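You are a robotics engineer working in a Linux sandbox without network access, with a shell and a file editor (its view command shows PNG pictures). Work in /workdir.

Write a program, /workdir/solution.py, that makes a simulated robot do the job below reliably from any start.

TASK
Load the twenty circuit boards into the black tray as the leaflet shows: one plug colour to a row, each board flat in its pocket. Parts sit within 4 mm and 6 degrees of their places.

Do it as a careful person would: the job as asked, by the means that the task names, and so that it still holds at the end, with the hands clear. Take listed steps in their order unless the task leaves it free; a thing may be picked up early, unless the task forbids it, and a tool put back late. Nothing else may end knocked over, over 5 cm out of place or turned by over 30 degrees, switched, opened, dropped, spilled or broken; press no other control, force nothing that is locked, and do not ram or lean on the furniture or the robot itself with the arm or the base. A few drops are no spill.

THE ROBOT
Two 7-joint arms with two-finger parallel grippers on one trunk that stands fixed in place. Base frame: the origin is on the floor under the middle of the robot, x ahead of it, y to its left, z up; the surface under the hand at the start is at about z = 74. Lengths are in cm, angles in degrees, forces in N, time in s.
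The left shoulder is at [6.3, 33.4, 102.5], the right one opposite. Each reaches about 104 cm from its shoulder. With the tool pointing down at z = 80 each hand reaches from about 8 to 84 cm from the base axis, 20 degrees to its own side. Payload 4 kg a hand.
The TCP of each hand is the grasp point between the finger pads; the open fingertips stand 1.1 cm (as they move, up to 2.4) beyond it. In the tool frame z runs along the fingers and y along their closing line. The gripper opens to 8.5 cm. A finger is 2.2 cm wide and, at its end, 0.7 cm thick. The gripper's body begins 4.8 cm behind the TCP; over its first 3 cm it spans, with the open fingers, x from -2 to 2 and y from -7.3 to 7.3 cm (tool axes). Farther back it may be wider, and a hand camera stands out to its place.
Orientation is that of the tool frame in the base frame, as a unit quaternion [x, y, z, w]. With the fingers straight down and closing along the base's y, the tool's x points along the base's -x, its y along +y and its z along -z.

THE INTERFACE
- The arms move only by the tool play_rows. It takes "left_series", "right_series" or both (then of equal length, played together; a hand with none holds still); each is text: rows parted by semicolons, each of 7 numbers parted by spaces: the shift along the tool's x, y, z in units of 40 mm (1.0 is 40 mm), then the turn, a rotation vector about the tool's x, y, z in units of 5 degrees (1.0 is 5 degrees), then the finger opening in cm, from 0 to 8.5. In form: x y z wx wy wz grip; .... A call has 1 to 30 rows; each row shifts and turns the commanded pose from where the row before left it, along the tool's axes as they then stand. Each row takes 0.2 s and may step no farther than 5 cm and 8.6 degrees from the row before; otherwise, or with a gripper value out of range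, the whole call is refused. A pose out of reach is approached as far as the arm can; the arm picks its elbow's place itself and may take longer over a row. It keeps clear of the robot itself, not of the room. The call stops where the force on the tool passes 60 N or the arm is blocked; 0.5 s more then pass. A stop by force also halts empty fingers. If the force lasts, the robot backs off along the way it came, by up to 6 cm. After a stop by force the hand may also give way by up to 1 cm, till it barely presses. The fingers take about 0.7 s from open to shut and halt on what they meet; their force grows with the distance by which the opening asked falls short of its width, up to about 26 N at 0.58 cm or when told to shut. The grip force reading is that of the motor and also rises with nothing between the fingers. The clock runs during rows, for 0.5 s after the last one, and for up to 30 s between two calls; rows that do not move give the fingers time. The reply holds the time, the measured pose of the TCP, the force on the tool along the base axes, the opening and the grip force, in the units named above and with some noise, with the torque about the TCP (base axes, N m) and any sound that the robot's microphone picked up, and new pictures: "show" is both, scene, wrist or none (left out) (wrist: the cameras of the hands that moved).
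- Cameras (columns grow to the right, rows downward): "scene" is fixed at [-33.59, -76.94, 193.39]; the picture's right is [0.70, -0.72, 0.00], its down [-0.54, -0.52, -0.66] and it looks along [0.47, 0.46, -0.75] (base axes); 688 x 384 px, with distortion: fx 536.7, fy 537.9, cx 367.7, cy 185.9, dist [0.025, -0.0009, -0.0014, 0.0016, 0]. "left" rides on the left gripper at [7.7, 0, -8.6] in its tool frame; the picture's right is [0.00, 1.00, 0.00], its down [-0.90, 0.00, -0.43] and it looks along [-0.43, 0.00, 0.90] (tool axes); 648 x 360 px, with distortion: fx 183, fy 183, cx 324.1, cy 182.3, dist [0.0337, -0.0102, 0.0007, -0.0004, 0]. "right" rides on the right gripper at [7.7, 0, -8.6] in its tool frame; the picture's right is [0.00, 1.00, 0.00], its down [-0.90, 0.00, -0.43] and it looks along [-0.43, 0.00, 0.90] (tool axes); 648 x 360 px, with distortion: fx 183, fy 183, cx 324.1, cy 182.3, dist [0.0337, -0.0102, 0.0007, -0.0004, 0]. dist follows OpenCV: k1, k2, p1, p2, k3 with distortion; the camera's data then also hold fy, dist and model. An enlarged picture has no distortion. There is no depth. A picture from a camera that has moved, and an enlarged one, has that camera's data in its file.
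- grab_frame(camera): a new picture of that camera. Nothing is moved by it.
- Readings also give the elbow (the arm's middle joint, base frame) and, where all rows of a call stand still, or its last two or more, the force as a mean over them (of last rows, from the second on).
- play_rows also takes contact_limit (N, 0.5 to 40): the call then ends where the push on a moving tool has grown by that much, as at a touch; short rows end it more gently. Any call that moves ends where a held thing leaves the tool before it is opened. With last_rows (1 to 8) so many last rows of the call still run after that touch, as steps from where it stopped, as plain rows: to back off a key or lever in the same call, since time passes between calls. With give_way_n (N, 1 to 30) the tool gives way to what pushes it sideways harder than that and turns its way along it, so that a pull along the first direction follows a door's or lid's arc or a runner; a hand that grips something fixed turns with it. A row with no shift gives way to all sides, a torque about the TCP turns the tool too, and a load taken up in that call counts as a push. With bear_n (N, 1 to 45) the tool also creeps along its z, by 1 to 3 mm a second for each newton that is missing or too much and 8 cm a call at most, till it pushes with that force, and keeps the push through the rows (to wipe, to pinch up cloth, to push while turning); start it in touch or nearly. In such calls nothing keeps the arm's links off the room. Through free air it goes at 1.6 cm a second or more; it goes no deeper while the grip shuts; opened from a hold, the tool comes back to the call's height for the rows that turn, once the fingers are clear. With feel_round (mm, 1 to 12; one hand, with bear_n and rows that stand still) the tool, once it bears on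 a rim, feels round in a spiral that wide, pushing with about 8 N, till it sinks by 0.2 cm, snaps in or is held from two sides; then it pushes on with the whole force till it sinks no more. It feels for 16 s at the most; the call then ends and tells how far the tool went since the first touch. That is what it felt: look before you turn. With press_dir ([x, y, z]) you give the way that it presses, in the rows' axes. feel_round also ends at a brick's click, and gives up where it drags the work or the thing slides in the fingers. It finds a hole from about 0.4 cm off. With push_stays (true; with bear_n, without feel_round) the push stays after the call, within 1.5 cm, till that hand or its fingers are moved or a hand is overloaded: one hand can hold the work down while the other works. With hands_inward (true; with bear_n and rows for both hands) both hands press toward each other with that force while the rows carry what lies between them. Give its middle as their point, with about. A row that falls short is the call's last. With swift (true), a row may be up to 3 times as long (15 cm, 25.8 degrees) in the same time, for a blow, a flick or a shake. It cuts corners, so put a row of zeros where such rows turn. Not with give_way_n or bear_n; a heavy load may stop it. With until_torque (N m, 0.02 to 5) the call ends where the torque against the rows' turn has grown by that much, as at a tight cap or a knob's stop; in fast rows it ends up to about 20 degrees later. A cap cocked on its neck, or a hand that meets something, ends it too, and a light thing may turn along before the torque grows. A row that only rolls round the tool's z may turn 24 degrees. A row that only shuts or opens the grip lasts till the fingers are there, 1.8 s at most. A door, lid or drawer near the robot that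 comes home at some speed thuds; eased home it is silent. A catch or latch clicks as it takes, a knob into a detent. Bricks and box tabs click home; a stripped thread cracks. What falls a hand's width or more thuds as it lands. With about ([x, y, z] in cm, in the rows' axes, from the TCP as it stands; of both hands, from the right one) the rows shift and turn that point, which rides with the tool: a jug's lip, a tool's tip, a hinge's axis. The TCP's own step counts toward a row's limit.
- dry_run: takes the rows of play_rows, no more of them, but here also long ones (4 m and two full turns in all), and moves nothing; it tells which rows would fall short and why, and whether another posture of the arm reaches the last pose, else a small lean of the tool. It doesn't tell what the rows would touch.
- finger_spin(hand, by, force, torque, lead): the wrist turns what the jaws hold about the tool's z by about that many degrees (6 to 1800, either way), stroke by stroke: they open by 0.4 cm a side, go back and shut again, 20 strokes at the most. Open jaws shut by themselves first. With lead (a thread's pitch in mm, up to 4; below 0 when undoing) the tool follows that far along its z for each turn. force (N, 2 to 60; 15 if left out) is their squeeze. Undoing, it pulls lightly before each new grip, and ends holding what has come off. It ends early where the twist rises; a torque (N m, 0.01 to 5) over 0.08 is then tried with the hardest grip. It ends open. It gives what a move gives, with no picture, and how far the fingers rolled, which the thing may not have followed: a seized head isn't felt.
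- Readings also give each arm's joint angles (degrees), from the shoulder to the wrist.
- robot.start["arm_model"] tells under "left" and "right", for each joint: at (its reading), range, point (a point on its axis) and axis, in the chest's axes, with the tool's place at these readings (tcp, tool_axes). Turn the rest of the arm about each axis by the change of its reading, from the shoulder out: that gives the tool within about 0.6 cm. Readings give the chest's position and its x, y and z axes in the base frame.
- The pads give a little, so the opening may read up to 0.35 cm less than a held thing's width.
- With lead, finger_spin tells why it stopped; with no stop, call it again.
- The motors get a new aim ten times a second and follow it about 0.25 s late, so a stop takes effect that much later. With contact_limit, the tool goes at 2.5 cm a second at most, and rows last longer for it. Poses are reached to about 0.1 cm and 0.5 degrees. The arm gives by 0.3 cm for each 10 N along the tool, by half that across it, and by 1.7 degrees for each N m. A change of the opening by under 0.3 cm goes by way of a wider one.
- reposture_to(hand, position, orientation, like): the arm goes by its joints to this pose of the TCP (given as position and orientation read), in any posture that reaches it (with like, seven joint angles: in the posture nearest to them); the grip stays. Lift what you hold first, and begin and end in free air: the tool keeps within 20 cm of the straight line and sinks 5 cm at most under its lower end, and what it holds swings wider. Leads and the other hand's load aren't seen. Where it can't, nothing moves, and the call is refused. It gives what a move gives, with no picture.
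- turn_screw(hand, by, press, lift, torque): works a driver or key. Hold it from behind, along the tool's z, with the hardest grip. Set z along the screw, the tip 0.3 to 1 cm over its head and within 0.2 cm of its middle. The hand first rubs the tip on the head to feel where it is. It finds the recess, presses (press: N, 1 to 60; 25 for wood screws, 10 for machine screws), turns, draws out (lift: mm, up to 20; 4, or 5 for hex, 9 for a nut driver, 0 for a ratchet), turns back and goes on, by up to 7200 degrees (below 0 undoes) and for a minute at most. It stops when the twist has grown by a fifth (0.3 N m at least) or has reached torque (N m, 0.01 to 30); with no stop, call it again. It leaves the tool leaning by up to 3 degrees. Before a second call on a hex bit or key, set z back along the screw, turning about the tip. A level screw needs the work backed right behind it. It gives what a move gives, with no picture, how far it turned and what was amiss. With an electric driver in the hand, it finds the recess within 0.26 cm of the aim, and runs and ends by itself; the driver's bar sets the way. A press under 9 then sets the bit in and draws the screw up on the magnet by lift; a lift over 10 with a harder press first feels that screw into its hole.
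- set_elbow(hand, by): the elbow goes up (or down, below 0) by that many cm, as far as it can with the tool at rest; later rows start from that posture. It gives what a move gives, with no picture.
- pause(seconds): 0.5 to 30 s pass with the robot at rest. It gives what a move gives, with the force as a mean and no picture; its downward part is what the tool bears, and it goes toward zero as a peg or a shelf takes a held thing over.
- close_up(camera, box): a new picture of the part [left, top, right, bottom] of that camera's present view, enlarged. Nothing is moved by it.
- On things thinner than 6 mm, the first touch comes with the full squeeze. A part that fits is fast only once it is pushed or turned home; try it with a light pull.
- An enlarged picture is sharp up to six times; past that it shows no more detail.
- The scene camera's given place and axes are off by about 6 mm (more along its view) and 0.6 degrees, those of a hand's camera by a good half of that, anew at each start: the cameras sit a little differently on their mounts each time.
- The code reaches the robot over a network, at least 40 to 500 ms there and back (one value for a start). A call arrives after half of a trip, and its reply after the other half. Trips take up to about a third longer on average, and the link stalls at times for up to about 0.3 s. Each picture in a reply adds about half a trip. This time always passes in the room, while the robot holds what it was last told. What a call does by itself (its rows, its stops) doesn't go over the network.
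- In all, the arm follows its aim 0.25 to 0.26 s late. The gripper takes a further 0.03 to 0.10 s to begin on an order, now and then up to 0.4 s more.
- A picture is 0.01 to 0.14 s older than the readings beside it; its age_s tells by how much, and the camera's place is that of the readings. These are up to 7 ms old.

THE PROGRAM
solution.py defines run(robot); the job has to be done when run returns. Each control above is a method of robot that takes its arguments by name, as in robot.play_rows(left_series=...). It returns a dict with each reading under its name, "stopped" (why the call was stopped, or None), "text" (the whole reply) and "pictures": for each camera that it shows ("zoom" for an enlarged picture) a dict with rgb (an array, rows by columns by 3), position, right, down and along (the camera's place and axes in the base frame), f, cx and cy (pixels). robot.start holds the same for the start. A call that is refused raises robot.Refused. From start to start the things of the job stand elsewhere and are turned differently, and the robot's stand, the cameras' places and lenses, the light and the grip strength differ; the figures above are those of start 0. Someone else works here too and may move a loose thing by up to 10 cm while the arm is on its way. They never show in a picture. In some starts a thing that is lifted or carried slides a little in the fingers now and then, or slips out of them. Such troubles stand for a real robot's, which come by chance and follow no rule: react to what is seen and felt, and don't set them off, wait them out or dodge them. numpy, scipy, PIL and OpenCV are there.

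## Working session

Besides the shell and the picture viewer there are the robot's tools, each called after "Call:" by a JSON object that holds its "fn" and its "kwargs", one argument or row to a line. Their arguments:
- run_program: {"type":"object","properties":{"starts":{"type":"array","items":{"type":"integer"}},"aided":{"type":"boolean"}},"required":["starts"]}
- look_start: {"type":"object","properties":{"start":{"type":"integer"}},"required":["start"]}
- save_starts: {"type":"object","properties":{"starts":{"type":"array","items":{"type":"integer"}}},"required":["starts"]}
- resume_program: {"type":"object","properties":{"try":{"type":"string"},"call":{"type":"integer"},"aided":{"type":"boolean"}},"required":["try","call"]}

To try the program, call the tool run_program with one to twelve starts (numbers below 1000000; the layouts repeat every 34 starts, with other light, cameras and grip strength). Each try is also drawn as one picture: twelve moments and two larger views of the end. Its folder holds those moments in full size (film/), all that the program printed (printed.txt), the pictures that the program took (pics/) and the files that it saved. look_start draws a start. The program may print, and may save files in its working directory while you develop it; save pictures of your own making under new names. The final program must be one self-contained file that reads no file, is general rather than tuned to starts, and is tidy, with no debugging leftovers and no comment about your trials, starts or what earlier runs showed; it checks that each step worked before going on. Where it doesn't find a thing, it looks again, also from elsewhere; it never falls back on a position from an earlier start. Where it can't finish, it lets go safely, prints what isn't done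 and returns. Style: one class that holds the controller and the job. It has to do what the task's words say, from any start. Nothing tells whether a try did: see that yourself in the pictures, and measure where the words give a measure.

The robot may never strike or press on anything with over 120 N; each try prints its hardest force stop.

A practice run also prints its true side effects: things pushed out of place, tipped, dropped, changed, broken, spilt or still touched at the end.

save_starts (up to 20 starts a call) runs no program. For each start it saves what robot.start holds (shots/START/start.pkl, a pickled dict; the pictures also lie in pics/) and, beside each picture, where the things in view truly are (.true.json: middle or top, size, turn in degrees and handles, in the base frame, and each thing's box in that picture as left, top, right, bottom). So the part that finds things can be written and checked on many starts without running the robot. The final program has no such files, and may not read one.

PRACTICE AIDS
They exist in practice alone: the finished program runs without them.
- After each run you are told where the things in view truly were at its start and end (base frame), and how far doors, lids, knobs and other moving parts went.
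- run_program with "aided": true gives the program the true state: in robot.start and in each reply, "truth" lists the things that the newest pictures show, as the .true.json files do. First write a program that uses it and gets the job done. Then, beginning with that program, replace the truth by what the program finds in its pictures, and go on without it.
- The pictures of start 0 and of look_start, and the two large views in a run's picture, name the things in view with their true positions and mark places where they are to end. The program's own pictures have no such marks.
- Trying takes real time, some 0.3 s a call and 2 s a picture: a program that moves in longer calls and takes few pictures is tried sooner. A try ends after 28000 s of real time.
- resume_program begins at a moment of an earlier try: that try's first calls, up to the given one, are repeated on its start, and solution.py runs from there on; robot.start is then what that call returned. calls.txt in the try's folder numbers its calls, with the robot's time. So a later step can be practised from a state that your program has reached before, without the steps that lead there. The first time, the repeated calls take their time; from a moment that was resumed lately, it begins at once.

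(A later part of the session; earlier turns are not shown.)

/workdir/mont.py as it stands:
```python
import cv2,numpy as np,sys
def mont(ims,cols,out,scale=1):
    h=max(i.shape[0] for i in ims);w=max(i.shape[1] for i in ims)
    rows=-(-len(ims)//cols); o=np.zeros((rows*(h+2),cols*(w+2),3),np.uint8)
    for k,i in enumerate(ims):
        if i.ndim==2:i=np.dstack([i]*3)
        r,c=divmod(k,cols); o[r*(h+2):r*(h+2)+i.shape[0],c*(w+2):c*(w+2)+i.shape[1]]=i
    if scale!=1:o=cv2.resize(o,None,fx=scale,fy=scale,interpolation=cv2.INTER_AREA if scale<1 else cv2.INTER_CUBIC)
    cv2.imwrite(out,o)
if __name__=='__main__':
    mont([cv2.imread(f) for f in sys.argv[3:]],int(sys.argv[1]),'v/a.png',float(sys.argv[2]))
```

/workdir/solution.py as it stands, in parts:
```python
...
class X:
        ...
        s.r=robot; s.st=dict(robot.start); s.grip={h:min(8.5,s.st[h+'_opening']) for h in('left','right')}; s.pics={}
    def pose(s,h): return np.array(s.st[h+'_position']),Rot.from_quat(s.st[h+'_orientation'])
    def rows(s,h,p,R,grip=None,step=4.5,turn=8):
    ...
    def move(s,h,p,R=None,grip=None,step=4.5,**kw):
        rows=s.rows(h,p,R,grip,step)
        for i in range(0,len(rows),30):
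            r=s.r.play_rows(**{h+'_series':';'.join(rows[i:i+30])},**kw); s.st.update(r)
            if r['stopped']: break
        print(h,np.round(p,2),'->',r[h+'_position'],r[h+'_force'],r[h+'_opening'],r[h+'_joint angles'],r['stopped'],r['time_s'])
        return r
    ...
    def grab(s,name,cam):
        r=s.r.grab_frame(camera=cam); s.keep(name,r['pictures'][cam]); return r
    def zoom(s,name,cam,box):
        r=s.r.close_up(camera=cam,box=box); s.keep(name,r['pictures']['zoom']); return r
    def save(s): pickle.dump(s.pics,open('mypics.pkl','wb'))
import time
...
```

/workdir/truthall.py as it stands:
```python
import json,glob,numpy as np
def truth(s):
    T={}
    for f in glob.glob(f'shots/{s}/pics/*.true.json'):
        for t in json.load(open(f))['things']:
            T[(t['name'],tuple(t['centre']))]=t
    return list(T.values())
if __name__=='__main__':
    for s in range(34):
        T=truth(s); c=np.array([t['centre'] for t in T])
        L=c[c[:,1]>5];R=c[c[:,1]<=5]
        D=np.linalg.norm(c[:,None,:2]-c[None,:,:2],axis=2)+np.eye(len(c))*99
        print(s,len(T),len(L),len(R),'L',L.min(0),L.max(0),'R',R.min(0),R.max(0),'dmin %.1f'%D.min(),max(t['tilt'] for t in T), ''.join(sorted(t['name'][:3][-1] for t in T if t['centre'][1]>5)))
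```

View /workdir/v/a.png

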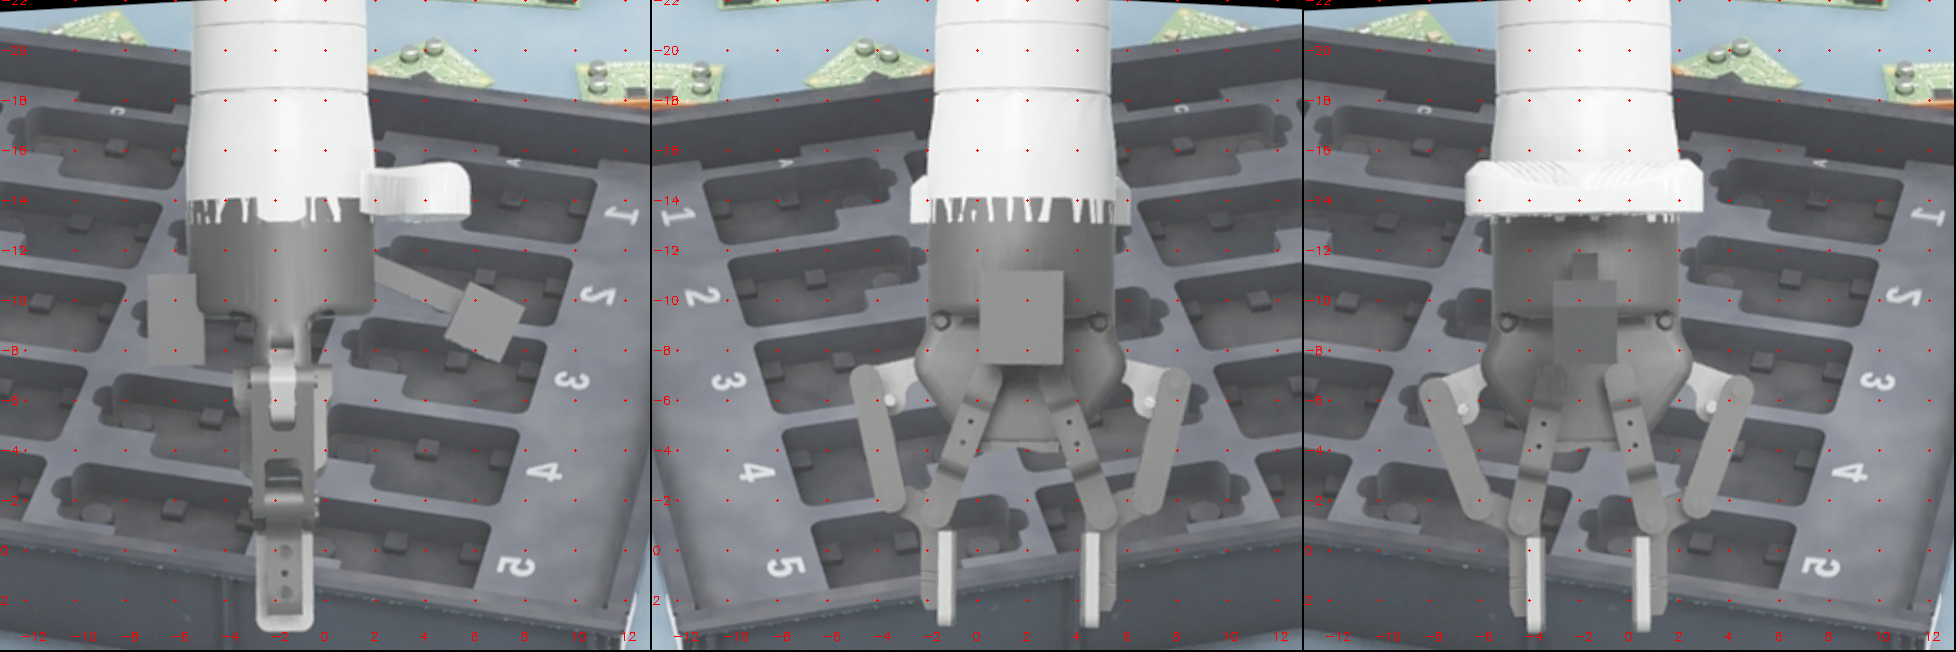

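```bash
cd /workdir; cat > lib1.py <<'E'
import pickle
import cv2
import numpy as np
from scipy.spatial.transform import Rotation

HANDS = ("left", "right")
SIDE = {"left": 1.0, "right": -1.0}

def turn(axis, degrees):
    """Poses that turn about the axis 0, 1 or 2."""
    angle = np.radians(np.asarray(degrees, float))
    pose = np.tile(np.eye(4), angle.shape + (1, 1))
    i, j = (axis + 1) % 3, (axis + 2) % 3
    pose[..., i, i] = pose[..., j, j] = np.cos(angle)
    pose[..., j, i] = np.sin(angle)
    pose[..., i, j] = -np.sin(angle)
    return pose

def shift(x, y, z):
    offset = np.stack(np.broadcast_arrays(x, y, z), -1)
    pose = np.tile(np.eye(4), offset.shape[:-1] + (1, 1))
    pose[..., :3, 3] = offset
    return pose

def nudge(six):
    pose = shift(*six[:3])
    pose[:3, :3] = Rotation.from_rotvec(six[3:], degrees=True).as_matrix()
    return pose

def between(a, b):
    step = np.linalg.inv(a) @ b
    return np.r_[step[:3, 3], Rotation.from_matrix(step[:3, :3]).as_rotvec(degrees=True)]

def wrap(d): return (d + 180.0) % 360.0 - 180.0
DOWN = turn(1, 180)

def zyz(m):
    return np.degrees([np.arctan2(m[..., 1, 2], m[..., 0, 2]), np.arccos(np.clip(m[..., 2, 2], -1, 1)), np.arctan2(m[..., 2, 1], -m[..., 2, 0])])

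def upright_arm(model, chest):
    pose, points, signs = np.eye(4), [], []
    for at, point, axis in zip(model["at"], model["point"], model["axis"]):
        points.append(pose[:3, :3] @ point + pose[:3, 3])
        signs.append(np.sign((pose[:3, :3] @ axis).sum()))
        pose = pose @ shift(*point) @ nudge(np.r_[0, 0, 0, -at * np.array(axis)]) @ shift(*-np.array(point))
    return dict(shoulder=np.r_[points[0][:2], points[1][2]] + chest, upper=points[3][2] - points[1][2], fore=points[5][2] - points[3][2],
                hand=(pose[:3, :3] @ model["tcp"] + pose[:3, 3])[2] - points[5][2], signs=np.array(signs), range=np.array(model["range"]),
                tool=pose[:3, :3] @ np.array(model["tool_axes"]).T)

def joint_angles(arm, poses, swivel):
    reach = poses[..., :3, 3] - arm["hand"] * poses[..., :3, 2] - arm["shoulder"]
    span, a, b = np.linalg.norm(reach, axis=-1), arm["upper"], arm["fore"]
    acos = lambda v: np.degrees(np.arccos(np.clip(v, -1, 1)))
    elbow = acos((span ** 2 - a * a - b * b) / (2 * a * b))
    upper = (turn(2, np.degrees(np.arctan2(reach[..., 1], reach[..., 0]))) @ turn(1, acos(reach[..., 2] / span)) @ turn(2, swivel)
             @ turn(1, -acos((a * a + span ** 2 - b * b) / (2 * a * span))))
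    q1, q2, q3 = zyz(upper)
    back = np.abs(q3) > 90
    q1, q2, q3 = wrap(q1 + 180 * back), np.where(back, -q2, q2), wrap(q3 + 180 * back)
    wrist = np.swapaxes((upper @ turn(1, elbow))[..., :3, :3], -1, -2) @ poses[..., :3, :3] @ arm["tool"].T
    return np.stack(np.broadcast_arrays(q1, q2, q3, elbow, *zyz(wrist)), -1) * arm["signs"]

class Y:
    def __init__(s, robot):
        s.robot = robot; s.state = dict(robot.start); s.pics = {}
        s.arms = {h: upright_arm(robot.start["arm_model"][h], robot.start["chest position"]) for h in HANDS}
        s.grip = {h: 8.5 for h in HANDS}; s.cmd = {h: s.tool(h) for h in HANDS}
    def tool(s, h):
        pose = shift(*s.state[h + "_position"]); pose[:3, :3] = Rotation.from_quat(s.state[h + "_orientation"]).as_matrix(); return pose
    def swivel(s, h):
        sw = np.arange(-90, 91.); q = joint_angles(s.arms[h], s.tool(h), sw)
        i = np.abs(wrap(q - s.state[h + "_joint angles"]))[:, 4:].sum(1).argmin(); return sw[i], q[i].round(0)
    def follow(s, h, poses, **kw):
        at = s.tool(h); rows = []
        for p in poses:
            d = between(at, p); at = p; s.cmd[h] = s.cmd[h] @ nudge(d)
            rows.append(' '.join('%.5f' % v for v in [*d[:3] / 4, *d[3:] / 5, s.grip[h]]))
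        for i in range(0, len(rows), 30):
            r = s.robot.play_rows(**{h + '_series': ';'.join(rows[i:i + 30])}, **kw); s.state.update(r)
            if r['stopped']: break
        t = s.tool(h)
        print(h, r['time_s'], len(rows), 'err', (t[:3, 3] - at[:3, 3]).round(2), between(at, t)[3:].round(1), 'cum', (t[:3, 3] - s.cmd[h][:3, 3]).round(2), between(s.cmd[h], t)[3:].round(1), r[h + '_joint angles'], *s.swivel(h), r['stopped'])
    def travel(s, h, goal):
        arm = s.arms[h]; start = s.tool(h)
        x, y, z, w = Rotation.from_matrix(goal[:3, :3] @ start[:3, :3].T).as_quat(); yaw = wrap(2 * np.degrees(np.arctan2(z, w)))
        ends = np.array([p[:3, 3] - arm['hand'] * p[:3, 2] - arm['shoulder'] for p in (start, goal)])
        pol = np.c_[np.arctan2(ends[:, 1], ends[:, 0]), np.hypot(ends[:, 0], ends[:, 1]), ends[:, 2]]
        def path(yaw, u):
            sw = Rotation.from_matrix((turn(2, -yaw) @ goal)[:3, :3] @ start[:3, :3].T).as_rotvec()
            P = turn(2, yaw * u); P[:, :3, :3] = P[:, :3, :3] @ Rotation.from_rotvec(u[:, None] * sw).as_matrix() @ start[:3, :3]
            a, r, z = (pol[0] + u[:, None] * (pol[1] - pol[0])).T
            P[:, :3, 3] = arm['shoulder'] + np.c_[r * np.cos(a), r * np.sin(a), z] + arm['hand'] * P[:, :3, 2]; return P
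        u = np.linspace(0, 1, 41)
        def end7(yaw):
            q = np.unwrap(joint_angles(arm, path(yaw, u), s.swivel(h)[0] * (1 - u))[:, 6], period=360)
            return abs(q[-1] - q[0] + s.state[h + '_joint angles'][6])
        yaw = min((yaw, yaw - 360, yaw + 360), key=end7); P = path(yaw, u)
        d = np.array([between(a, b) for a, b in zip(P, P[1:])])
        n = int(np.ceil(40 * max(np.linalg.norm(d[:, :3], axis=1).max() / 4.5, np.linalg.norm(d[:, 3:], axis=1).max() / 8.3)))
        v = np.r_[1 / 3, 2 / 3, np.ones(max(n - 2, 0)), 2 / 3, 1 / 3]
        s.follow(h, path(yaw, np.cumsum(v) / v.sum()))
    def zoom(s, name, h, box):
        r = s.robot.close_up(camera=h, box=box); p = r['pictures']['zoom']; p['tool'] = s.tool(h); p['hand'] = h; p['truth'] = r.get('truth'); s.pics[name] = p
    def save(s): pickle.dump(s.pics, open('mypics.pkl', 'wb'))
E
python3 -c "
from lib1 import *
np.set_printoptions(suppress=True,precision=3,linewidth=150)
for s in (0,4,9,38):
    d=pickle.load(open(f'shots/{s}/start.pkl','rb'))
    class R: start=d
    y=Y(R)
    if s==0: print(y.arms)
    for h in HANDS:
        p=d['pictures'][h];C=shift(*p['position']);C[:3,:3]=np.c_[p['right'],p['down'],p['along']]
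        T=y.tool(h);T[:3,:3]=np.array(d['arm_model'][h]['tool_axes']).T
        print(y.swivel(h),d[h+'_joint angles'],between(T,C))
"
cat lib1.py > solution.py; python3 - >> solution.py <<'E'
import pickle
from truthall import truth
T=pickle.load(open('trays0.pkl','rb'))
print('TRAYS =',{tuple(pickle.load(open(f'shots/{s}/start.pkl','rb'))['left_position']):[float(v) for v in T[s][0]] for s in range(34)})
E
cat >> solution.py <<'E'
def run(robot):
    np.set_printoptions(suppress=True,linewidth=200)
    y=Y(robot); tx,ty=TRAYS[tuple(robot.start['left_position'])]
    def cam(h,c,yaw,pitch):
        y.travel(h,shift(*c)@turn(2,yaw)@turn(1,pitch)@DOWN@shift(-7.7,0,8.6))
    for h in HANDS:
        s=SIDE[h]
        cam(h,[tx-5,ty+s*46,114],-s*90,0)
        y.zoom(h+'_s0',h,[60,0,440,211]); y.zoom(h+'_s1',h,[208,0,588,211])
    for h in HANDS:
        s=SIDE[h]
        for i,(c,yaw,pitch) in enumerate([([tx+10,ty+s*7,101],180,25),([tx-3,ty+s*5,101],180,0),([tx-5,ty+s*2,101],-s*90,20),([tx-10,ty+s*8,101],-s*20,20),([tx-15,ty+s*8,99],-s*20,-10)]):
            cam(h,c,yaw,pitch); y.zoom(h+'_t%d'%i,h,[134,0,514,211])
        cam(h,[40,s*55,105],-s*90,0)
        tr=robot.grab_frame(camera=h)['truth']
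        for col in ('white','orange','blue','black'):
            c=[t for t in tr if t['name'].startswith(col) and (t['centre'][1]-ty)*s>0 and 30<np.hypot(t['centre'][0]-6,t['centre'][1]-33*s)<72]
            if c:
                x0,y0,_=c[0]['centre']; az=np.degrees(np.arctan2(y0-33*s,x0-6))
                cam(h,[x0,y0,96],az+180,25.5); y.zoom(h+'_b'+col,h,[324-90,130,324+90,230])
        cam(h,[40,s*55,105],-s*90,0)
    y.save()
E
```

```text
{'left': {'shoulder': array([  5.99,  32.99, 102.48]), 'upper': np.float64(42.07150919889874), 'fore': np.float64(31.43677443368442), 'hand': np.float64(30.95000565517661), 'signs': array([-1.,  1.,  1.,  1.,  1.,  1.,  1.]), 'range': array([[-175.,  175.],
       [-126.,  126.],
       [-175.,  175.],
       [   2.,  145.],
       [-175.,  175.],
       [-117.,  117.],
       [-175.,  175.]]), 'tool': array([[-1.,  0.,  0.],
       [-0., -1.,  0.],
       [ 0.,  0.,  1.]])}, 'right': {'shoulder': array([  5.99, -33.01, 102.48]), 'upper': np.float64(42.07493926677755), 'fore': np.float64(31.42890248253339), 'hand': np.float64(30.950020732750914), 'signs': array([ 1.,  1., -1.,  1., -1.,  1., -1.]), 'range': array([[-175.,  175.],
       [-126.,  126.],
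       [-175.,  175.],
       [   2.,  145.],
       [-175.,  175.],
       [-117.,  117.],
       [-175.,  175.]]), 'tool': array([[-1.,  0., -0.],
       [-0., -1.,  0.],
       [-0.,  0.,  1.]])}}
(np.float64(36.0), array([  34.,   33.,   65.,   86.,  -30.,   80., -147.])) [36.0, 31.1, 66.9, 87.9, -28.9, 80.2, -147.1] [  7.666   0.039  -8.654 -20.052 -20.01   88.415]
(np.float64(19.0), array([ 10.,  34., -30.,  68.,  17.,  82., 142.])) [10.4, 34.7, -29.9, 67.4, 16.6, 81.9, 141.8] [  7.686  -0.049  -8.664 -20.043 -20.017  88.398]
(np.float64(-43.0), array([-27.,  37., -72.,  86.,  35.,  83., 133.])) [-24.8, 38.1, -70.5, 84.5, 35.9, 82.5, 133.6] [  7.686   0.061  -8.624 -19.987 -19.961  88.457]
(np.float64(22.0), array([-23.,  18., -62.,  86.,  16.,  85., 141.])) [-19.8, 18.9, -58.3, 85.0, 16.1, 84.9, 141.5] [  7.66   -0.054  -8.629 -19.998 -19.965  88.468]
(np.float64(26.0), array([  -1.,   31.,   45.,   76.,  -22.,   81., -135.])) [0.0, 30.2, 45.9, 77.7, -21.4, 81.0, -134.7] [  7.637  -0.069  -8.653 -20.017 -20.023  88.274]
(np.float64(12.0), array([ 21.,  28., -23.,  82.,  11.,  73., 135.])) [21.4, 28.4, -22.2, 80.9, 10.8, 72.8, 135.7] [  7.701   0.019  -8.669 -20.022 -20.03   88.257]
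(np.float64(-12.0), array([-12.,  13., -43.,  90.,   9.,  81., 149.])) [-10.2, 13.9, -40.1, 88.7, 9.0, 80.7, 149.5] [  7.698   0.     -8.642 -20.    -20.033  88.344]
(np.float64(13.0), array([  7.,  19., -32.,  77.,  10.,  87., 142.])) [7.4, 19.5, -30.6, 76.6, 9.8, 86.5, 142.8] [  7.64    0.021  -8.65  -19.97  -20.028  88.332]
```

Call:
{"fn": "run_program", "kwargs": {
  "starts": [4,8,12,17],
  "aided": true
}}

```text
start 4: the program ran to its end; ended at 145 s after 54 calls; force stops 0; side effects: none; picture: runs/007_start4/film.png
truly, at the start (base frame, cm): white-plug board middle [76.1, -54.4, 75.1], turned 85.0 degrees; white-plug board middle [67.0, -29.8, 75.1], turned 17.0 degrees; white-plug board middle [48.3, -31.4, 75.1], turned -138.0 degrees; white-plug board middle [96.1, 28.8, 75.1], turned 21.0 degrees; white-plug board middle [50.7, -57.6, 75.1], turned 94.0 degrees; orange-plug board middle [80.6, -30.2, 75.1], turned 21.0 degrees; orange-plug board middle [50.7, 32.0, 75.1], turned 94.0 degrees; orange-plug board middle [79.7, 27.2, 75.1], turned 82.0 degrees; orange-plug board middle [38.0, 56.1, 75.1], turned -64.0 degrees; orange-plug board middle [39.1, -57.9, 75.1], turned 4.0 degrees; blue-plug board middle [52.5, 55.0, 75.2], turned 7.0 degrees; blue-plug board middle [79.1, -43.5, 75.2], turned -148.0 degrees; blue-plug board middle [64.7, 28.3, 75.2], turned 78.0 degrees; blue-plug board middle [66.9, -42.0, 75.2], turned 171.0 degrees; blue-plug board middle [53.9, -45.0, 75.2], turned 86.0 degrees; black-plug board middle [63.7, -63.0, 75.2], turned 92.0 degrees
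truly, at the end (base frame, cm): white-plug board middle [76.1, -54.4, 75.1], turned 85.0 degrees; white-plug board middle [67.0, -29.8, 75.1], turned 17.0 degrees; white-plug board middle [48.3, -31.4, 75.1], turned -138.0 degrees; white-plug board middle [96.1, 28.8, 75.1], turned 21.0 degrees; white-plug board middle [50.7, -57.6, 75.1], turned 94.0 degrees; orange-plug board middle [80.6, -30.2, 75.1], turned 21.0 degrees; orange-plug board middle [50.7, 32.0, 75.1], turned 94.0 degrees; orange-plug board middle [79.7, 27.2, 75.1], turned 82.0 degrees; orange-plug board middle [38.0, 56.1, 75.1], turned -64.0 degrees; orange-plug board middle [39.1, -57.9, 75.1], turned 4.0 degrees; blue-plug board middle [52.5, 55.0, 75.2], turned 7.0 degrees; blue-plug board middle [79.1, -43.5, 75.2], turned -148.0 degrees; blue-plug board middle [64.7, 28.3, 75.2], turned 78.0 degrees; blue-plug board middle [66.9, -42.0, 75.2], turned 171.0 degrees; blue-plug board middle [53.9, -45.0, 75.2], turned 86.0 degrees; black-plug board middle [63.7, -63.0, 75.2], turned 92.0 degrees
. 129.  65. 113. 178.] None
left 76.6 36 err [-0.14 -0.09  0.25] [ 0.   0.2 -0. ] cum [-1.88 38.97  1.64] [ 42.6  -5.9 -96.4] [-27.8, 26.5, -3.2, 123.2, 17.9, 4.9, -17.5] -1.0 [-27.  26.  -2. 123.  13.   5. -12.] None
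left 80.4 11 err [ 0.16  0.1  -0.02] [0.2 0.  0.2] cum [-6.52 22.17  1.98] [   4.    -5.8 -105.1] [-15.5, 13.7, 9.2, 107.1, -2.4, 59.5, -64.2] 3.0 [-14.  14.  10. 107.  -3.  60. -64.] None
right 84.1 14 err [ 0.01  0.02 -0.2 ] [-0.2 -0.2 -0.2] cum [ 0.04  0.04 -0.19] [-0.1 -0.2 -0.1] [22.7, 46.8, -7.2, 69.0, 23.7, 44.2, -40.7] 5.0 [ 23.  47.  -7.  69.  23.  44. -40.] None
right 87.2 7 err [-0.02 -0.04 -0.02] [ 0.2  0.1 -0.2] cum [ 0.03 -0.01 -0.16] [ 0.1 -0.1 -0.3] [21.7, 40.3, -15.3, 72.5, 10.5, 68.4, -37.2] 10.0 [ 22.  40. -15.  73.  10.  68. -37.] None
right 91.5 14 err [-0.03 -0.11 -0.02] [0.1 0.2 0.3] cum [-0.04 -0.09 -0.17] [0.1 0.1 0.1] [42.0, 69.2, 12.7, 17.2, 4.6, 106.0, -125.7] -12.0 [  42.   70.   12.   16.    5.  106. -126.] None
right 101.3 37 err [-0.06  0.1   0.06] [-0.3  0.3 -0.1] cum [-0.09  0.01 -0.09] [-0.2  0.2 -0. ] [21.0, 67.8, -25.8, 23.4, 19.4, 110.7, 168.3] 24.0 [ 21.  67. -25.  24.  19. 111. 168.] None
right 104.1 6 err [ 0.02 -0.06 -0.05] [ 0.1  0.  -0.1] cum [-0.07 -0.06 -0.14] [-0.1  0.2 -0.1] [8.2, 44.0, -39.5, 76.2, 33.8, 61.0, 148.3] 28.0 [  8.  43. -40.  77.  34.  61. 148.] None
right 114.0 37 err [-0.23 -0.    0.01] [ 0.3  0.  -0. ] cum [-0.23 -0.08 -0.05] [ 0.1  0.  -0.1] [-0.6, 13.6, 27.8, 108.5, -7.4, 59.4, -58.5] -8.0 [ -1.  14.  28. 108.  -8.  59. -58.] None
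right 118.3 14 err [ 0.29 -0.22 -0.06] [-0.4  0.   0.1] cum [ 0.07 -0.27 -0.06] [-0.3  0.2  0. ] [1.1, 35.6, -2.5, 104.1, 6.5, 15.0, -5.8] 1.0 [  2.  35.  -2. 104.   5.  15.  -5.] None
right 127.2 41 err [-11.15  -0.77  -0.14] [-38.3  -0.2  80.5] cum [-11.17  -0.96  -0.16] [-38.3   0.2  80.8] [-73.0, 79.1, -101.9, 129.7, 71.9, 117.3, 175.3] 90.0 [105. -78.  76. 131.  69. 117. 175.] None
right 137.5 32 err [-0.05  0.12 -0.33] [-0.1 -0.1 -0.2] cum [ 41.9  -24.15  -0.67] [-38.7  -0.3  80.4] [-14.2, 36.4, -8.5, 103.6, 18.9, 15.6, -16.8] 5.0 [-14.  36.  -8. 104.  19.  16. -17.] None
right 140.6 7 err [ 0.18  0.08 -0.14] [ 0.1 -0.1 -0.2] cum [ 19.2  -41.07  -0.74] [-38.7  -0.   80.2] [-32.5, 39.6, -7.8, 96.0, 14.4, 19.8, -12.1] 5.0 [-32.  39.  -8.  96.  15.  20. -13.] None
right 144.3 11 err [-0.09  0.01  0.23] [0.2 0.2 0.3] cum [12.56 -6.09 -0.38] [-0.2  0.7 89.4] [-16.9, 13.0, 7.5, 107.5, -1.9, 59.4, -65.2] -2.0 [-17.  13.   7. 107.  -2.  59. -66.] None

start 8: the program ran to its end; ended at 92 s after 49 calls; force stops 0; side effects: none; picture: runs/007_start8/film.png
truly, at the start (base frame, cm): white-plug board middle [68.1, -42.1, 75.1], turned 137.0 degrees; white-plug board middle [40.4, -16.2, 75.1], turned -18.0 degrees; white-plug board middle [29.4, -15.4, 75.1], turned -102.0 degrees; white-plug board middle [66.1, 45.8, 75.1], turned -63.0 degrees; white-plug board middle [52.1, -14.9, 75.1], turned -29.0 degrees; orange-plug board middle [72.7, -21.2, 75.1], turned -79.0 degrees; orange-plug board middle [33.8, 43.2, 75.1], turned -104.0 degrees; orange-plug board middle [50.1, 44.4, 75.1], turned -151.0 degrees; orange-plug board middle [30.3, 73.8, 75.1], turned 24.0 degrees; orange-plug board middle [41.8, -41.9, 75.1], turned 129.0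 degrees; blue-plug board middle [43.7, 73.3, 75.2], turned -98.0 degrees; blue-plug board middle [62.2, -14.3, 75.2], turned 175.0 degrees; blue-plug board middle [68.3, 72.7, 75.2], turned 65.0 degrees; blue-plug board middle [59.6, -29.9, 75.2], turned -31.0 degrees; blue-plug board middle [43.9, -29.4, 75.2], turned -142.0 degrees; black-plug board middle [29.2, -41.3, 75.2], turned -145.0 degrees
truly, at the end (base frame, cm): white-plug board middle [68.1, -42.1, 75.1], turned 137.0 degrees; white-plug board middle [40.4, -16.2, 75.1], turned -18.0 degrees; white-plug board middle [29.4, -15.4, 75.1], turned -102.0 degrees; white-plug board middle [66.1, 45.8, 75.1], turned -63.0 degrees; white-plug board middle [52.1, -14.9, 75.1], turned -29.0 degrees; orange-plug board middle [72.7, -21.2, 75.1], turned -79.0 degrees; orange-plug board middle [33.8, 43.2, 75.1], turned -104.0 degrees; orange-plug board middle [50.1, 44.4, 75.1], turned -151.0 degrees; orange-plug board middle [30.3, 73.8, 75.1], turned 24.0 degrees; orange-plug board middle [41.8, -41.9, 75.1], turned 129.0 degrees; blue-plug board middle [43.7, 73.3, 75.2], turned -98.0 degrees; blue-plug board middle [62.2, -14.3, 75.2], turned 175.0 degrees; blue-plug board middle [68.3, 72.7, 75.2], turned 65.0 degrees; blue-plug board middle [59.6, -29.9, 75.2], turned -31.0 degrees; blue-plug board middle [43.9, -29.4, 75.2], turned -142.0 degrees; black-plug board middle [29.2, -41.3, 75.2], turned -145.0 degrees
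45 err [-14.87   8.75  -0.18] [ 45.  -0. -94.] cum [-14.68   8.89  -0.11] [ 44.9  -0.1 -93.8] [-59.8, 79.2, -99.8, 124.0, 73.5, 117.5, 175.4] -89.0 [118. -78.  78. 125.  71. 118. 175.] None
left 49.4 37 err [-0.07  0.09  0.34] [-0.2  0.3  0. ] cum [-21.13  41.18   0.21] [ 44.9   0.4 -93.6] [-50.1, 29.7, -3.8, 115.9, 10.0, 8.7, -9.1] -2.0 [-50.  30.  -4. 116.  11.   9. -10.] None
left 52.1 10 err [ 0.03  0.08 -0.23] [-0.   0.3 -0.2] cum [ 0.18 10.53 -0.05] [   0.1    0.1 -104. ] [-15.6, 13.6, 8.9, 107.7, -2.2, 58.8, -64.7] 3.0 [-14.  14.  10. 107.  -3.  59. -65.] None
right 55.8 15 err [ 0.06  0.13 -0.1 ] [ 0.2 -0.3 -0.3] cum [ 0.2   0.   -0.12] [ 0.2 -0.1 -0.2] [62.0, 51.0, 39.4, 68.5, -19.0, 48.5, -29.5] -31.0 [ 62.  52.  39.  67. -19.  49. -30.] None
right 58.0 7 err [-0.19 -0.06  0.08] [0.2 0.3 0.3] cum [ 0.01 -0.14  0.  ] [0.3 0.2 0.1] [63.9, 43.5, 31.6, 69.2, -22.1, 72.8, -33.4] -23.0 [ 64.  44.  32.  68. -23.  73. -33.] None
right 61.1 14 err [ 1.68 -1.4   0.04] [  5.8  -4.1 -18.8] cum [ 1.7  -1.54  0.1 ] [  6.   -4.3 -18.7] [53.8, 74.7, 46.5, 2.4, -31.8, 111.7, -117.8] -46.0 [  53.   76.   46.    0.  -32.  112. -119.] None
right 69.5 35 err [ 0.02  0.09 -0.13] [-0.1 -0.2  0.1] cum [ 4.07 -2.79 -0.49] [  2.4  -1.  -19.8] [42.0, 65.2, 9.0, 26.3, -14.6, 107.5, 161.0] -8.0 [ 42.  66.   9.  26. -14. 108. 161.] None
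right 71.6 6 err [-0.07 -0.04 -0.05] [ 0.2  0.1 -0.4] cum [ 3.45 -3.05 -0.41] [ -7.6  -0.9 -18.8] [58.1, 40.6, 19.7, 73.9, -10.0, 58.5, 161.1] -14.0 [ 58.  41.  20.  73. -11.  59. 161.] None
right 80.5 38 err [-0.13 -0.02 -0.1 ] [ 0.  -0.2  0.1] cum [22.23 -9.9  -4.33] [ -0.7  -4.4 -19.7] [33.5, 45.8, 99.6, 109.1, -45.4, 83.5, -13.3] -62.0 [-149.  -48.  -83.  107.  -48.   84.  -13.] None
right 83.9 13 err [ 0.2  -0.15  0.01] [-0.4  0.   0.2] cum [22.   -0.4  -4.55] [ 12.   -1.3 -15.8] [28.6, 51.0, 62.6, 102.3, -77.2, 45.1, 60.5] -46.0 [ 28.  53.  62. 101. -78.  45.  60.] None
right 86.0 7 err [0.02 0.36 0.26] [ 0.3  0.2 -0. ] cum [15.62  2.61 -3.03] [ 12.5   0.1 -15.7] [42.7, 53.5, 59.2, 92.0, -72.6, 46.7, 52.7] -45.0 [ 42.  55.  58.  91. -73.  46.  52.] None
right 87.8 5 err [-0.2  -0.1  -0.24] [-0.1 -0.1 -0.1] cum [12.78 -0.58 -2.58] [ 12.3   0.8 -15.9] [55.2, 45.1, 57.8, 110.2, -77.7, 38.5, 66.3] -38.0 [ 54.  46.  56. 109. -78.  38.  66.] None
right 91.8 16 err [ 0.11 -0.25  0.06] [-0.1 -0.2 -0. ] cum [22.5  -9.99 -4.28] [ -0.8  -4.5 -19.6] [33.1, 44.7, 98.1, 108.3, -44.6, 82.7, -14.5] -60.0 [-150.  -46.  -85.  107.  -47.   83.  -15.] None

start 12: the program ran to its end; ended at 137 s after 56 calls; force stops 0; side effects: none; picture: runs/007_start12/film.png
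truly, at the start (base frame, cm): white-plug board middle [44.0, -56.3, 75.1], turned 97.0 degrees; white-plug board middle [45.5, -31.0, 75.1], turned 161.0 degrees; white-plug board middle [29.0, -27.7, 75.1], turned 77.0 degrees; white-plug board middle [57.5, 31.7, 75.1], turned 132.0 degrees; white-plug board middle [51.0, -45.8, 75.1], turned 59.0 degrees; orange-plug board middle [74.2, -30.8, 75.1], turned -15.0 degrees; orange-plug board middle [42.7, 35.7, 75.1], turned -105.0 degrees; orange-plug board middle [43.3, 27.0, 75.1], turned -89.0 degrees; orange-plug board middle [29.7, 57.0, 75.1], turned 69.0 degrees; orange-plug board middle [66.7, -42.7, 75.1], turned -121.0 degrees; blue-plug board middle [43.4, 60.2, 75.2], turned -83.0 degrees; blue-plug board middle [60.9, -27.3, 75.2], turned -86.0 degrees; blue-plug board middle [55.4, 48.5, 75.2], turned 18.0 degrees; blue-plug board middle [72.7, -56.3, 75.2], turned 112.0 degrees; blue-plug board middle [28.8, -47.7, 75.2], turned 45.0 degrees; black-plug board middle [45.4, -66.4, 75.2], turned -2.0 degrees
truly, at the end (base frame, cm): white-plug board middle [44.0, -56.3, 75.1], turned 97.0 degrees; white-plug board middle [45.5, -31.0, 75.1], turned 161.0 degrees; white-plug board middle [29.0, -27.7, 75.1], turned 77.0 degrees; white-plug board middle [57.5, 31.7, 75.1], turned 132.0 degrees; white-plug board middle [51.0, -45.8, 75.1], turned 59.0 degrees; orange-plug board middle [74.2, -30.8, 75.1], turned -15.0 degrees; orange-plug board middle [42.7, 35.7, 75.1], turned -105.0 degrees; orange-plug board middle [43.3, 27.0, 75.1], turned -89.0 degrees; orange-plug board middle [29.7, 57.0, 75.1], turned 69.0 degrees; orange-plug board middle [66.7, -42.7, 75.1], turned -121.0 degrees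; blue-plug board middle [43.4, 60.2, 75.2], turned -83.0 degrees; blue-plug board middle [60.9, -27.3, 75.2], turned -86.0 degrees; blue-plug board middle [55.4, 48.5, 75.2], turned 18.0 degrees; blue-plug board middle [72.7, -56.3, 75.2], turned 112.0 degrees; blue-plug board middle [28.8, -47.7, 75.2], turned 45.0 degrees; black-plug board middle [45.4, -66.4, 75.2], turned -2.0 degrees
4. 177.] None
left 65.8 9 err [-11.35 -10.72   0.03] [ 23.8   0.5 -50. ] cum [-21.3   22.86   0.01] [  61.4    0.7 -129.4] [-50.1, 78.8, -107.0, 140.8, 68.1, 117.5, 175.3] -90.0 [127. -75.  72. 142.  65. 114. 177.] None
left 77.1 46 err [ 0.03  0.07 -0.02] [ 0.   0.3 -0.2] cum [-2.13 28.95  0.03] [  -0.9    0.2 -143.4] [-44.8, 15.7, -27.5, 106.4, 8.7, 59.7, -76.4] -8.0 [-44.  15. -27. 107.   8.  60. -76.] None
right 80.8 14 err [ 0.13  0.18 -0.08] [-0.2 -0.   0.1] cum [ 0.09  0.08 -0.  ] [-0.3 -0.   0.2] [33.7, 36.1, 3.6, 90.1, 19.4, 34.0, -45.6] -2.0 [ 34.  36.   3.  90.  20.  34. -46.] None
right 83.6 7 err [-0.11 -0.14 -0.03] [ 0.3  0.2 -0. ] cum [-0.01  0.04 -0.03] [0.1 0.2 0.3] [30.7, 28.9, -7.7, 92.2, 4.2, 58.9, -39.7] 4.0 [ 31.  29.  -8.  92.   4.  59. -40.] None
right 87.7 14 err [ 0.   -0.07 -0.03] [-0.1  0.3 -0. ] cum [ 0.04 -0.06 -0.01] [-0.   0.1  0.4] [54.7, 53.3, 21.7, 54.0, -1.7, 88.0, -129.0] -18.0 [  55.   54.   22.   53.   -2.   88. -129.] None
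right 97.4 37 err [ 0.08  0.05 -0.04] [-0.4  0.   0.1] cum [ 0.08 -0.   -0.03] [-0.3 -0.   0.4] [7.4, 60.5, -58.5, 60.5, 36.6, 97.2, 144.0] 50.0 [  6.  59. -59.  62.  36.  97. 144.] None
right 99.9 6 err [-0.03  0.11  0.02] [ 0.2  0.2 -0.1] cum [ 0.06  0.11 -0.  ] [0.1 0.2 0.4] [-0.5, 42.4, -60.9, 94.0, 48.2, 61.8, 126.6] 39.0 [ -2.  41. -62.  95.  47.  62. 127.] None
right 109.4 37 err [-0.04 -0.1  -0.08] [ 0.2 -0.1 -0.2] cum [-0.27  0.08  0.04] [0.  0.  0.3] [-20.5, 13.4, 3.5, 107.5, -1.2, 58.9, -65.3] -1.0 [-20.  13.   4. 107.  -1.  59. -66.] None
right 117.1 39 err [-5.42 15.04  3.08] [ 37.2  -5.9 -95.8] cum [-5.72 15.11  3.12] [ 37.   -5.9 -95.6] [21.5, 75.5, 116.3, 128.3, -60.7, 117.4, -175.4] -90.0 [-159.  -73.  -70.  127.  -64.  112. -179.] None
right 127.0 38 err [-0.07  0.13  0.06] [-0.   0.  -0.2] cum [28.27 60.2   0.36] [ 41.2  -9.  -93.8] [12.4, 42.4, 17.4, 90.3, -28.0, 25.1, 23.0] -12.0 [ 13.  43.  17.  90. -28.  25.  23.] None
right 129.5 6 err [-0.01 -0.04  0.17] [0.3 0.1 0. ] cum [ 9.09 51.09  0.66] [ 42.   -9.6 -93.5] [11.5, 29.8, 8.3, 116.3, -28.8, 9.7, 28.1] -4.0 [ 11.  30.   8. 116. -27.  10.  26.] None
right 133.2 12 err [-0.09 -0.09 -0.24] [-0.2  0.1 -0. ] cum [26.37 -7.84  6.06] [ 36.5  -4.2 -96.1] [-36.2, 27.3, 5.7, 123.0, -31.5, 4.9, 31.2] -3.0 [-36.  27.   6. 123. -32.   5.  32.] None
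right 136.4 9 err [0.18 0.19 0.2 ] [ 0.3  0.2 -0. ] cum [8.06 9.47 4.11] [  -8.7    3.4 -102.4] [26.7, 21.2, 65.8, 108.6, -21.7, 63.8, -42.5] -25.0 [ 25.  23.  64. 107. -23.  64. -42.] None

start 17: the program ran to its end; ended at 109 s after 54 calls; force stops 0; side effects: none; picture: runs/007_start17/film.png
truly, at the start (base frame, cm): white-plug board middle [70.8, -58.0, 75.1], turned -67.0 degrees; white-plug board middle [43.5, -38.7, 75.1], turned -16.0 degrees; white-plug board middle [31.7, -37.7, 75.1], turned 83.0 degrees; white-plug board middle [58.5, 20.1, 75.1], turned 66.0 degrees; white-plug board middle [42.2, -52.0, 75.1], turned -173.0 degrees; orange-plug board middle [72.4, -44.1, 75.1], turned 10.0 degrees; orange-plug board middle [31.9, 18.8, 75.1], turned 30.0 degrees; orange-plug board middle [77.5, 36.1, 75.1], turned 44.0 degrees; orange-plug board middle [32.7, 47.3, 75.1], turned 8.0 degrees; orange-plug board middle [45.0, -66.8, 75.1], turned 152.0 degrees; blue-plug board middle [45.8, 47.6, 75.2], turned -90.0 degrees; blue-plug board middle [61.2, -39.4, 75.2], turned -7.0 degrees; blue-plug board middle [58.4, 45.5, 75.2], turned 97.0 degrees; blue-plug board middle [58.7, -54.0, 75.2], turned 152.0 degrees; blue-plug board middle [28.6, -54.9, 75.2], turned 78.0 degrees; black-plug board middle [33.8, -65.4, 75.2], turned 91.0 degrees
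truly, at the end (base frame, cm): white-plug board middle [70.8, -58.0, 75.1], turned -67.0 degrees; white-plug board middle [43.5, -38.7, 75.1], turned -16.0 degrees; white-plug board middle [31.7, -37.7, 75.1], turned 83.0 degrees; white-plug board middle [58.5, 20.1, 75.1], turned 66.0 degrees; white-plug board middle [42.2, -52.0, 75.1], turned -173.0 degrees; orange-plug board middle [72.4, -44.1, 75.1], turned 10.0 degrees; orange-plug board middle [31.9, 18.8, 75.1], turned 30.0 degrees; orange-plug board middle [77.5, 36.1, 75.1], turned 44.0 degrees; orange-plug board middle [32.7, 47.3, 75.1], turned 8.0 degrees; orange-plug board middle [45.0, -66.8, 75.1], turned 152.0 degrees; blue-plug board middle [45.8, 47.6, 75.2], turned -90.0 degrees; blue-plug board middle [61.2, -39.4, 75.2], turned -7.0 degrees; blue-plug board middle [58.4, 45.5, 75.2], turned 97.0 degrees; blue-plug board middle [58.7, -54.0, 75.2], turned 152.0 degrees; blue-plug board middle [28.6, -54.9, 75.2], turned 78.0 degrees; black-plug board middle [33.8, -65.4, 75.2], turned 91.0 degrees
7.5, -3.4] -3.0 [-5. 46. -4. 82.  5. 27. -3.] None
left 58.6 44 err [-10.48   6.61  -0.17] [ 43.1   0.7 -91.1] cum [-10.37   6.71  -0.08] [ 43.4   0.2 -90.7] [-60.8, 78.8, -99.1, 123.1, 74.3, 117.0, 175.2] -88.0 [117. -77.  79. 125.  72. 117. 175.] None
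left 68.2 42 err [0.08 0.08 0.11] [-0.1  0.2  0.2] cum [4.55 7.7  0.13] [  -0.5   -0.3 -100.4] [-43.0, 15.3, -25.1, 106.3, 7.6, 59.8, -75.0] -8.0 [-44.  15. -27. 107.   8.  60. -76.] None
right 71.6 14 err [-0.04  0.09  0.03] [-0.2 -0.  -0. ] cum [0.   0.1  0.05] [-0.2  0.1 -0.1] [9.0, 32.7, -17.2, 98.6, 37.0, 31.4, -50.6] 9.0 [ 10.  32. -16.  99.  36.  31. -50.] None
right 73.6 7 err [-0.1 -0.1  0.1] [ 0.1  0.  -0.1] cum [-0.1  -0.    0.11] [-0.1  0.1 -0.1] [2.4, 26.7, -31.7, 100.5, 16.1, 57.4, -40.1] 15.0 [  2.  26. -32. 101.  16.  57. -40.] None
right 77.0 14 err [ 0.06 -0.02 -0.12] [-0.1 -0.2 -0.1] cum [-0.06 -0.02 -0.01] [ 0.1 -0.1 -0.2] [38.2, 43.2, -0.9, 73.1, 16.3, 77.1, -134.4] 1.0 [  38.   43.   -1.   73.   17.   77. -135.] None
right 85.7 37 err [0.04 0.01 0.02] [0.1 0.2 0.3] cum [ 0.02 -0.01 -0.  ] [0.1 0.1 0. ] [-9.1, 66.6, -79.5, 71.4, 51.6, 103.7, 138.7] 69.0 [-11.  65. -80.  73.  51. 104. 138.] None
right 87.5 6 err [ 0.03 -0.04  0.01] [-0.3 -0.3 -0.1] cum [ 0.05 -0.05  0.01] [-0.2 -0.2 -0.1] [-22.9, 55.7, -88.3, 103.5, 65.5, 75.4, 121.0] 64.0 [-25.  54. -90. 105.  64.  75. 121.] None
right 96.1 37 err [-0.1   0.13  0.18] [0.1 0.1 0.1] cum [0.03 0.04 0.06] [ 0.2 -0.1 -0.1] [-45.9, 15.5, -28.9, 106.5, 8.7, 60.0, -76.5] 9.0 [-47.  15. -30. 107.   9.  60. -77.] None
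right 99.1 11 err [-0.1  -0.09 -0.05] [-0.1 -0.2 -0.2] cum [-0.01  0.01  0.1 ] [ 0.1 -0.  -0.2] [-39.7, 48.2, -32.6, 85.8, 47.4, 32.4, -35.6] 24.0 [-40.  47. -33.  87.  47.  32. -36.] None
right 101.1 6 err [ 0.1  -0.07 -0.  ] [-0.3 -0.1  0.2] cum [ 0.04 -0.05  0.11] [-0.1 -0.1  0. ] [-29.3, 46.5, -33.8, 90.3, 51.2, 31.1, -40.6] 24.0 [-30.  46. -34.  91.  51.  31. -41.] None
right 102.7 5 err [-0.05  0.09 -0.05] [0.1 0.4 0.1] cum [-0.01  0.05  0.07] [-0.   0.3  0.1] [-24.8, 33.2, -25.3, 115.1, 61.0, 15.5, -57.3] 14.0 [-25.  33. -26. 116.  62.  16. -58.] None
right 105.8 12 err [ 0.11 -0.14  0.06] [ 0.2 -0.4 -0.2] cum [ 0.05 -0.03 -0.01] [ 0.3 -0.2  0. ] [-41.7, 20.0, 10.1, 137.6, 58.9, -4.7, -58.3] 17.0 [-81.  25. -41. 137.  99.  17. -98.] None
right 108.6 10 err [ 0.09  0.04 -0.06] [-0.2  0.4  0.2] cum [ 0.09 -0.04  0.03] [-0.1  0.1  0.1] [-54.9, 18.6, -41.8, 105.9, 14.6, 61.0, -82.8] 15.0 [-57.  18. -45. 107.  15.  61. -84.] None
```

```bash
ls /workdir/runs
```

```text
003_start0
004_start0
006_start5
007_start12
007_start17
007_start4
007_start8
```

```bash
cd /workdir; python3 -c "
import pickle
from mont import mont
ims=[]
for s in (4,8,12,17):
    P=pickle.load(open(f'runs/007_start{s}/mypics.pkl','rb'))
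    ims+=[P[k]['rgb'][:,:,::-1] for k in (('left_s0','right_s1','left_t0','right_t4') if s in(4,12) else ('left_s1','right_s0','left_t1','right_t2'))]
mont(ims,4,'v/a.png',.75)
"
```

```text
(no output)
```

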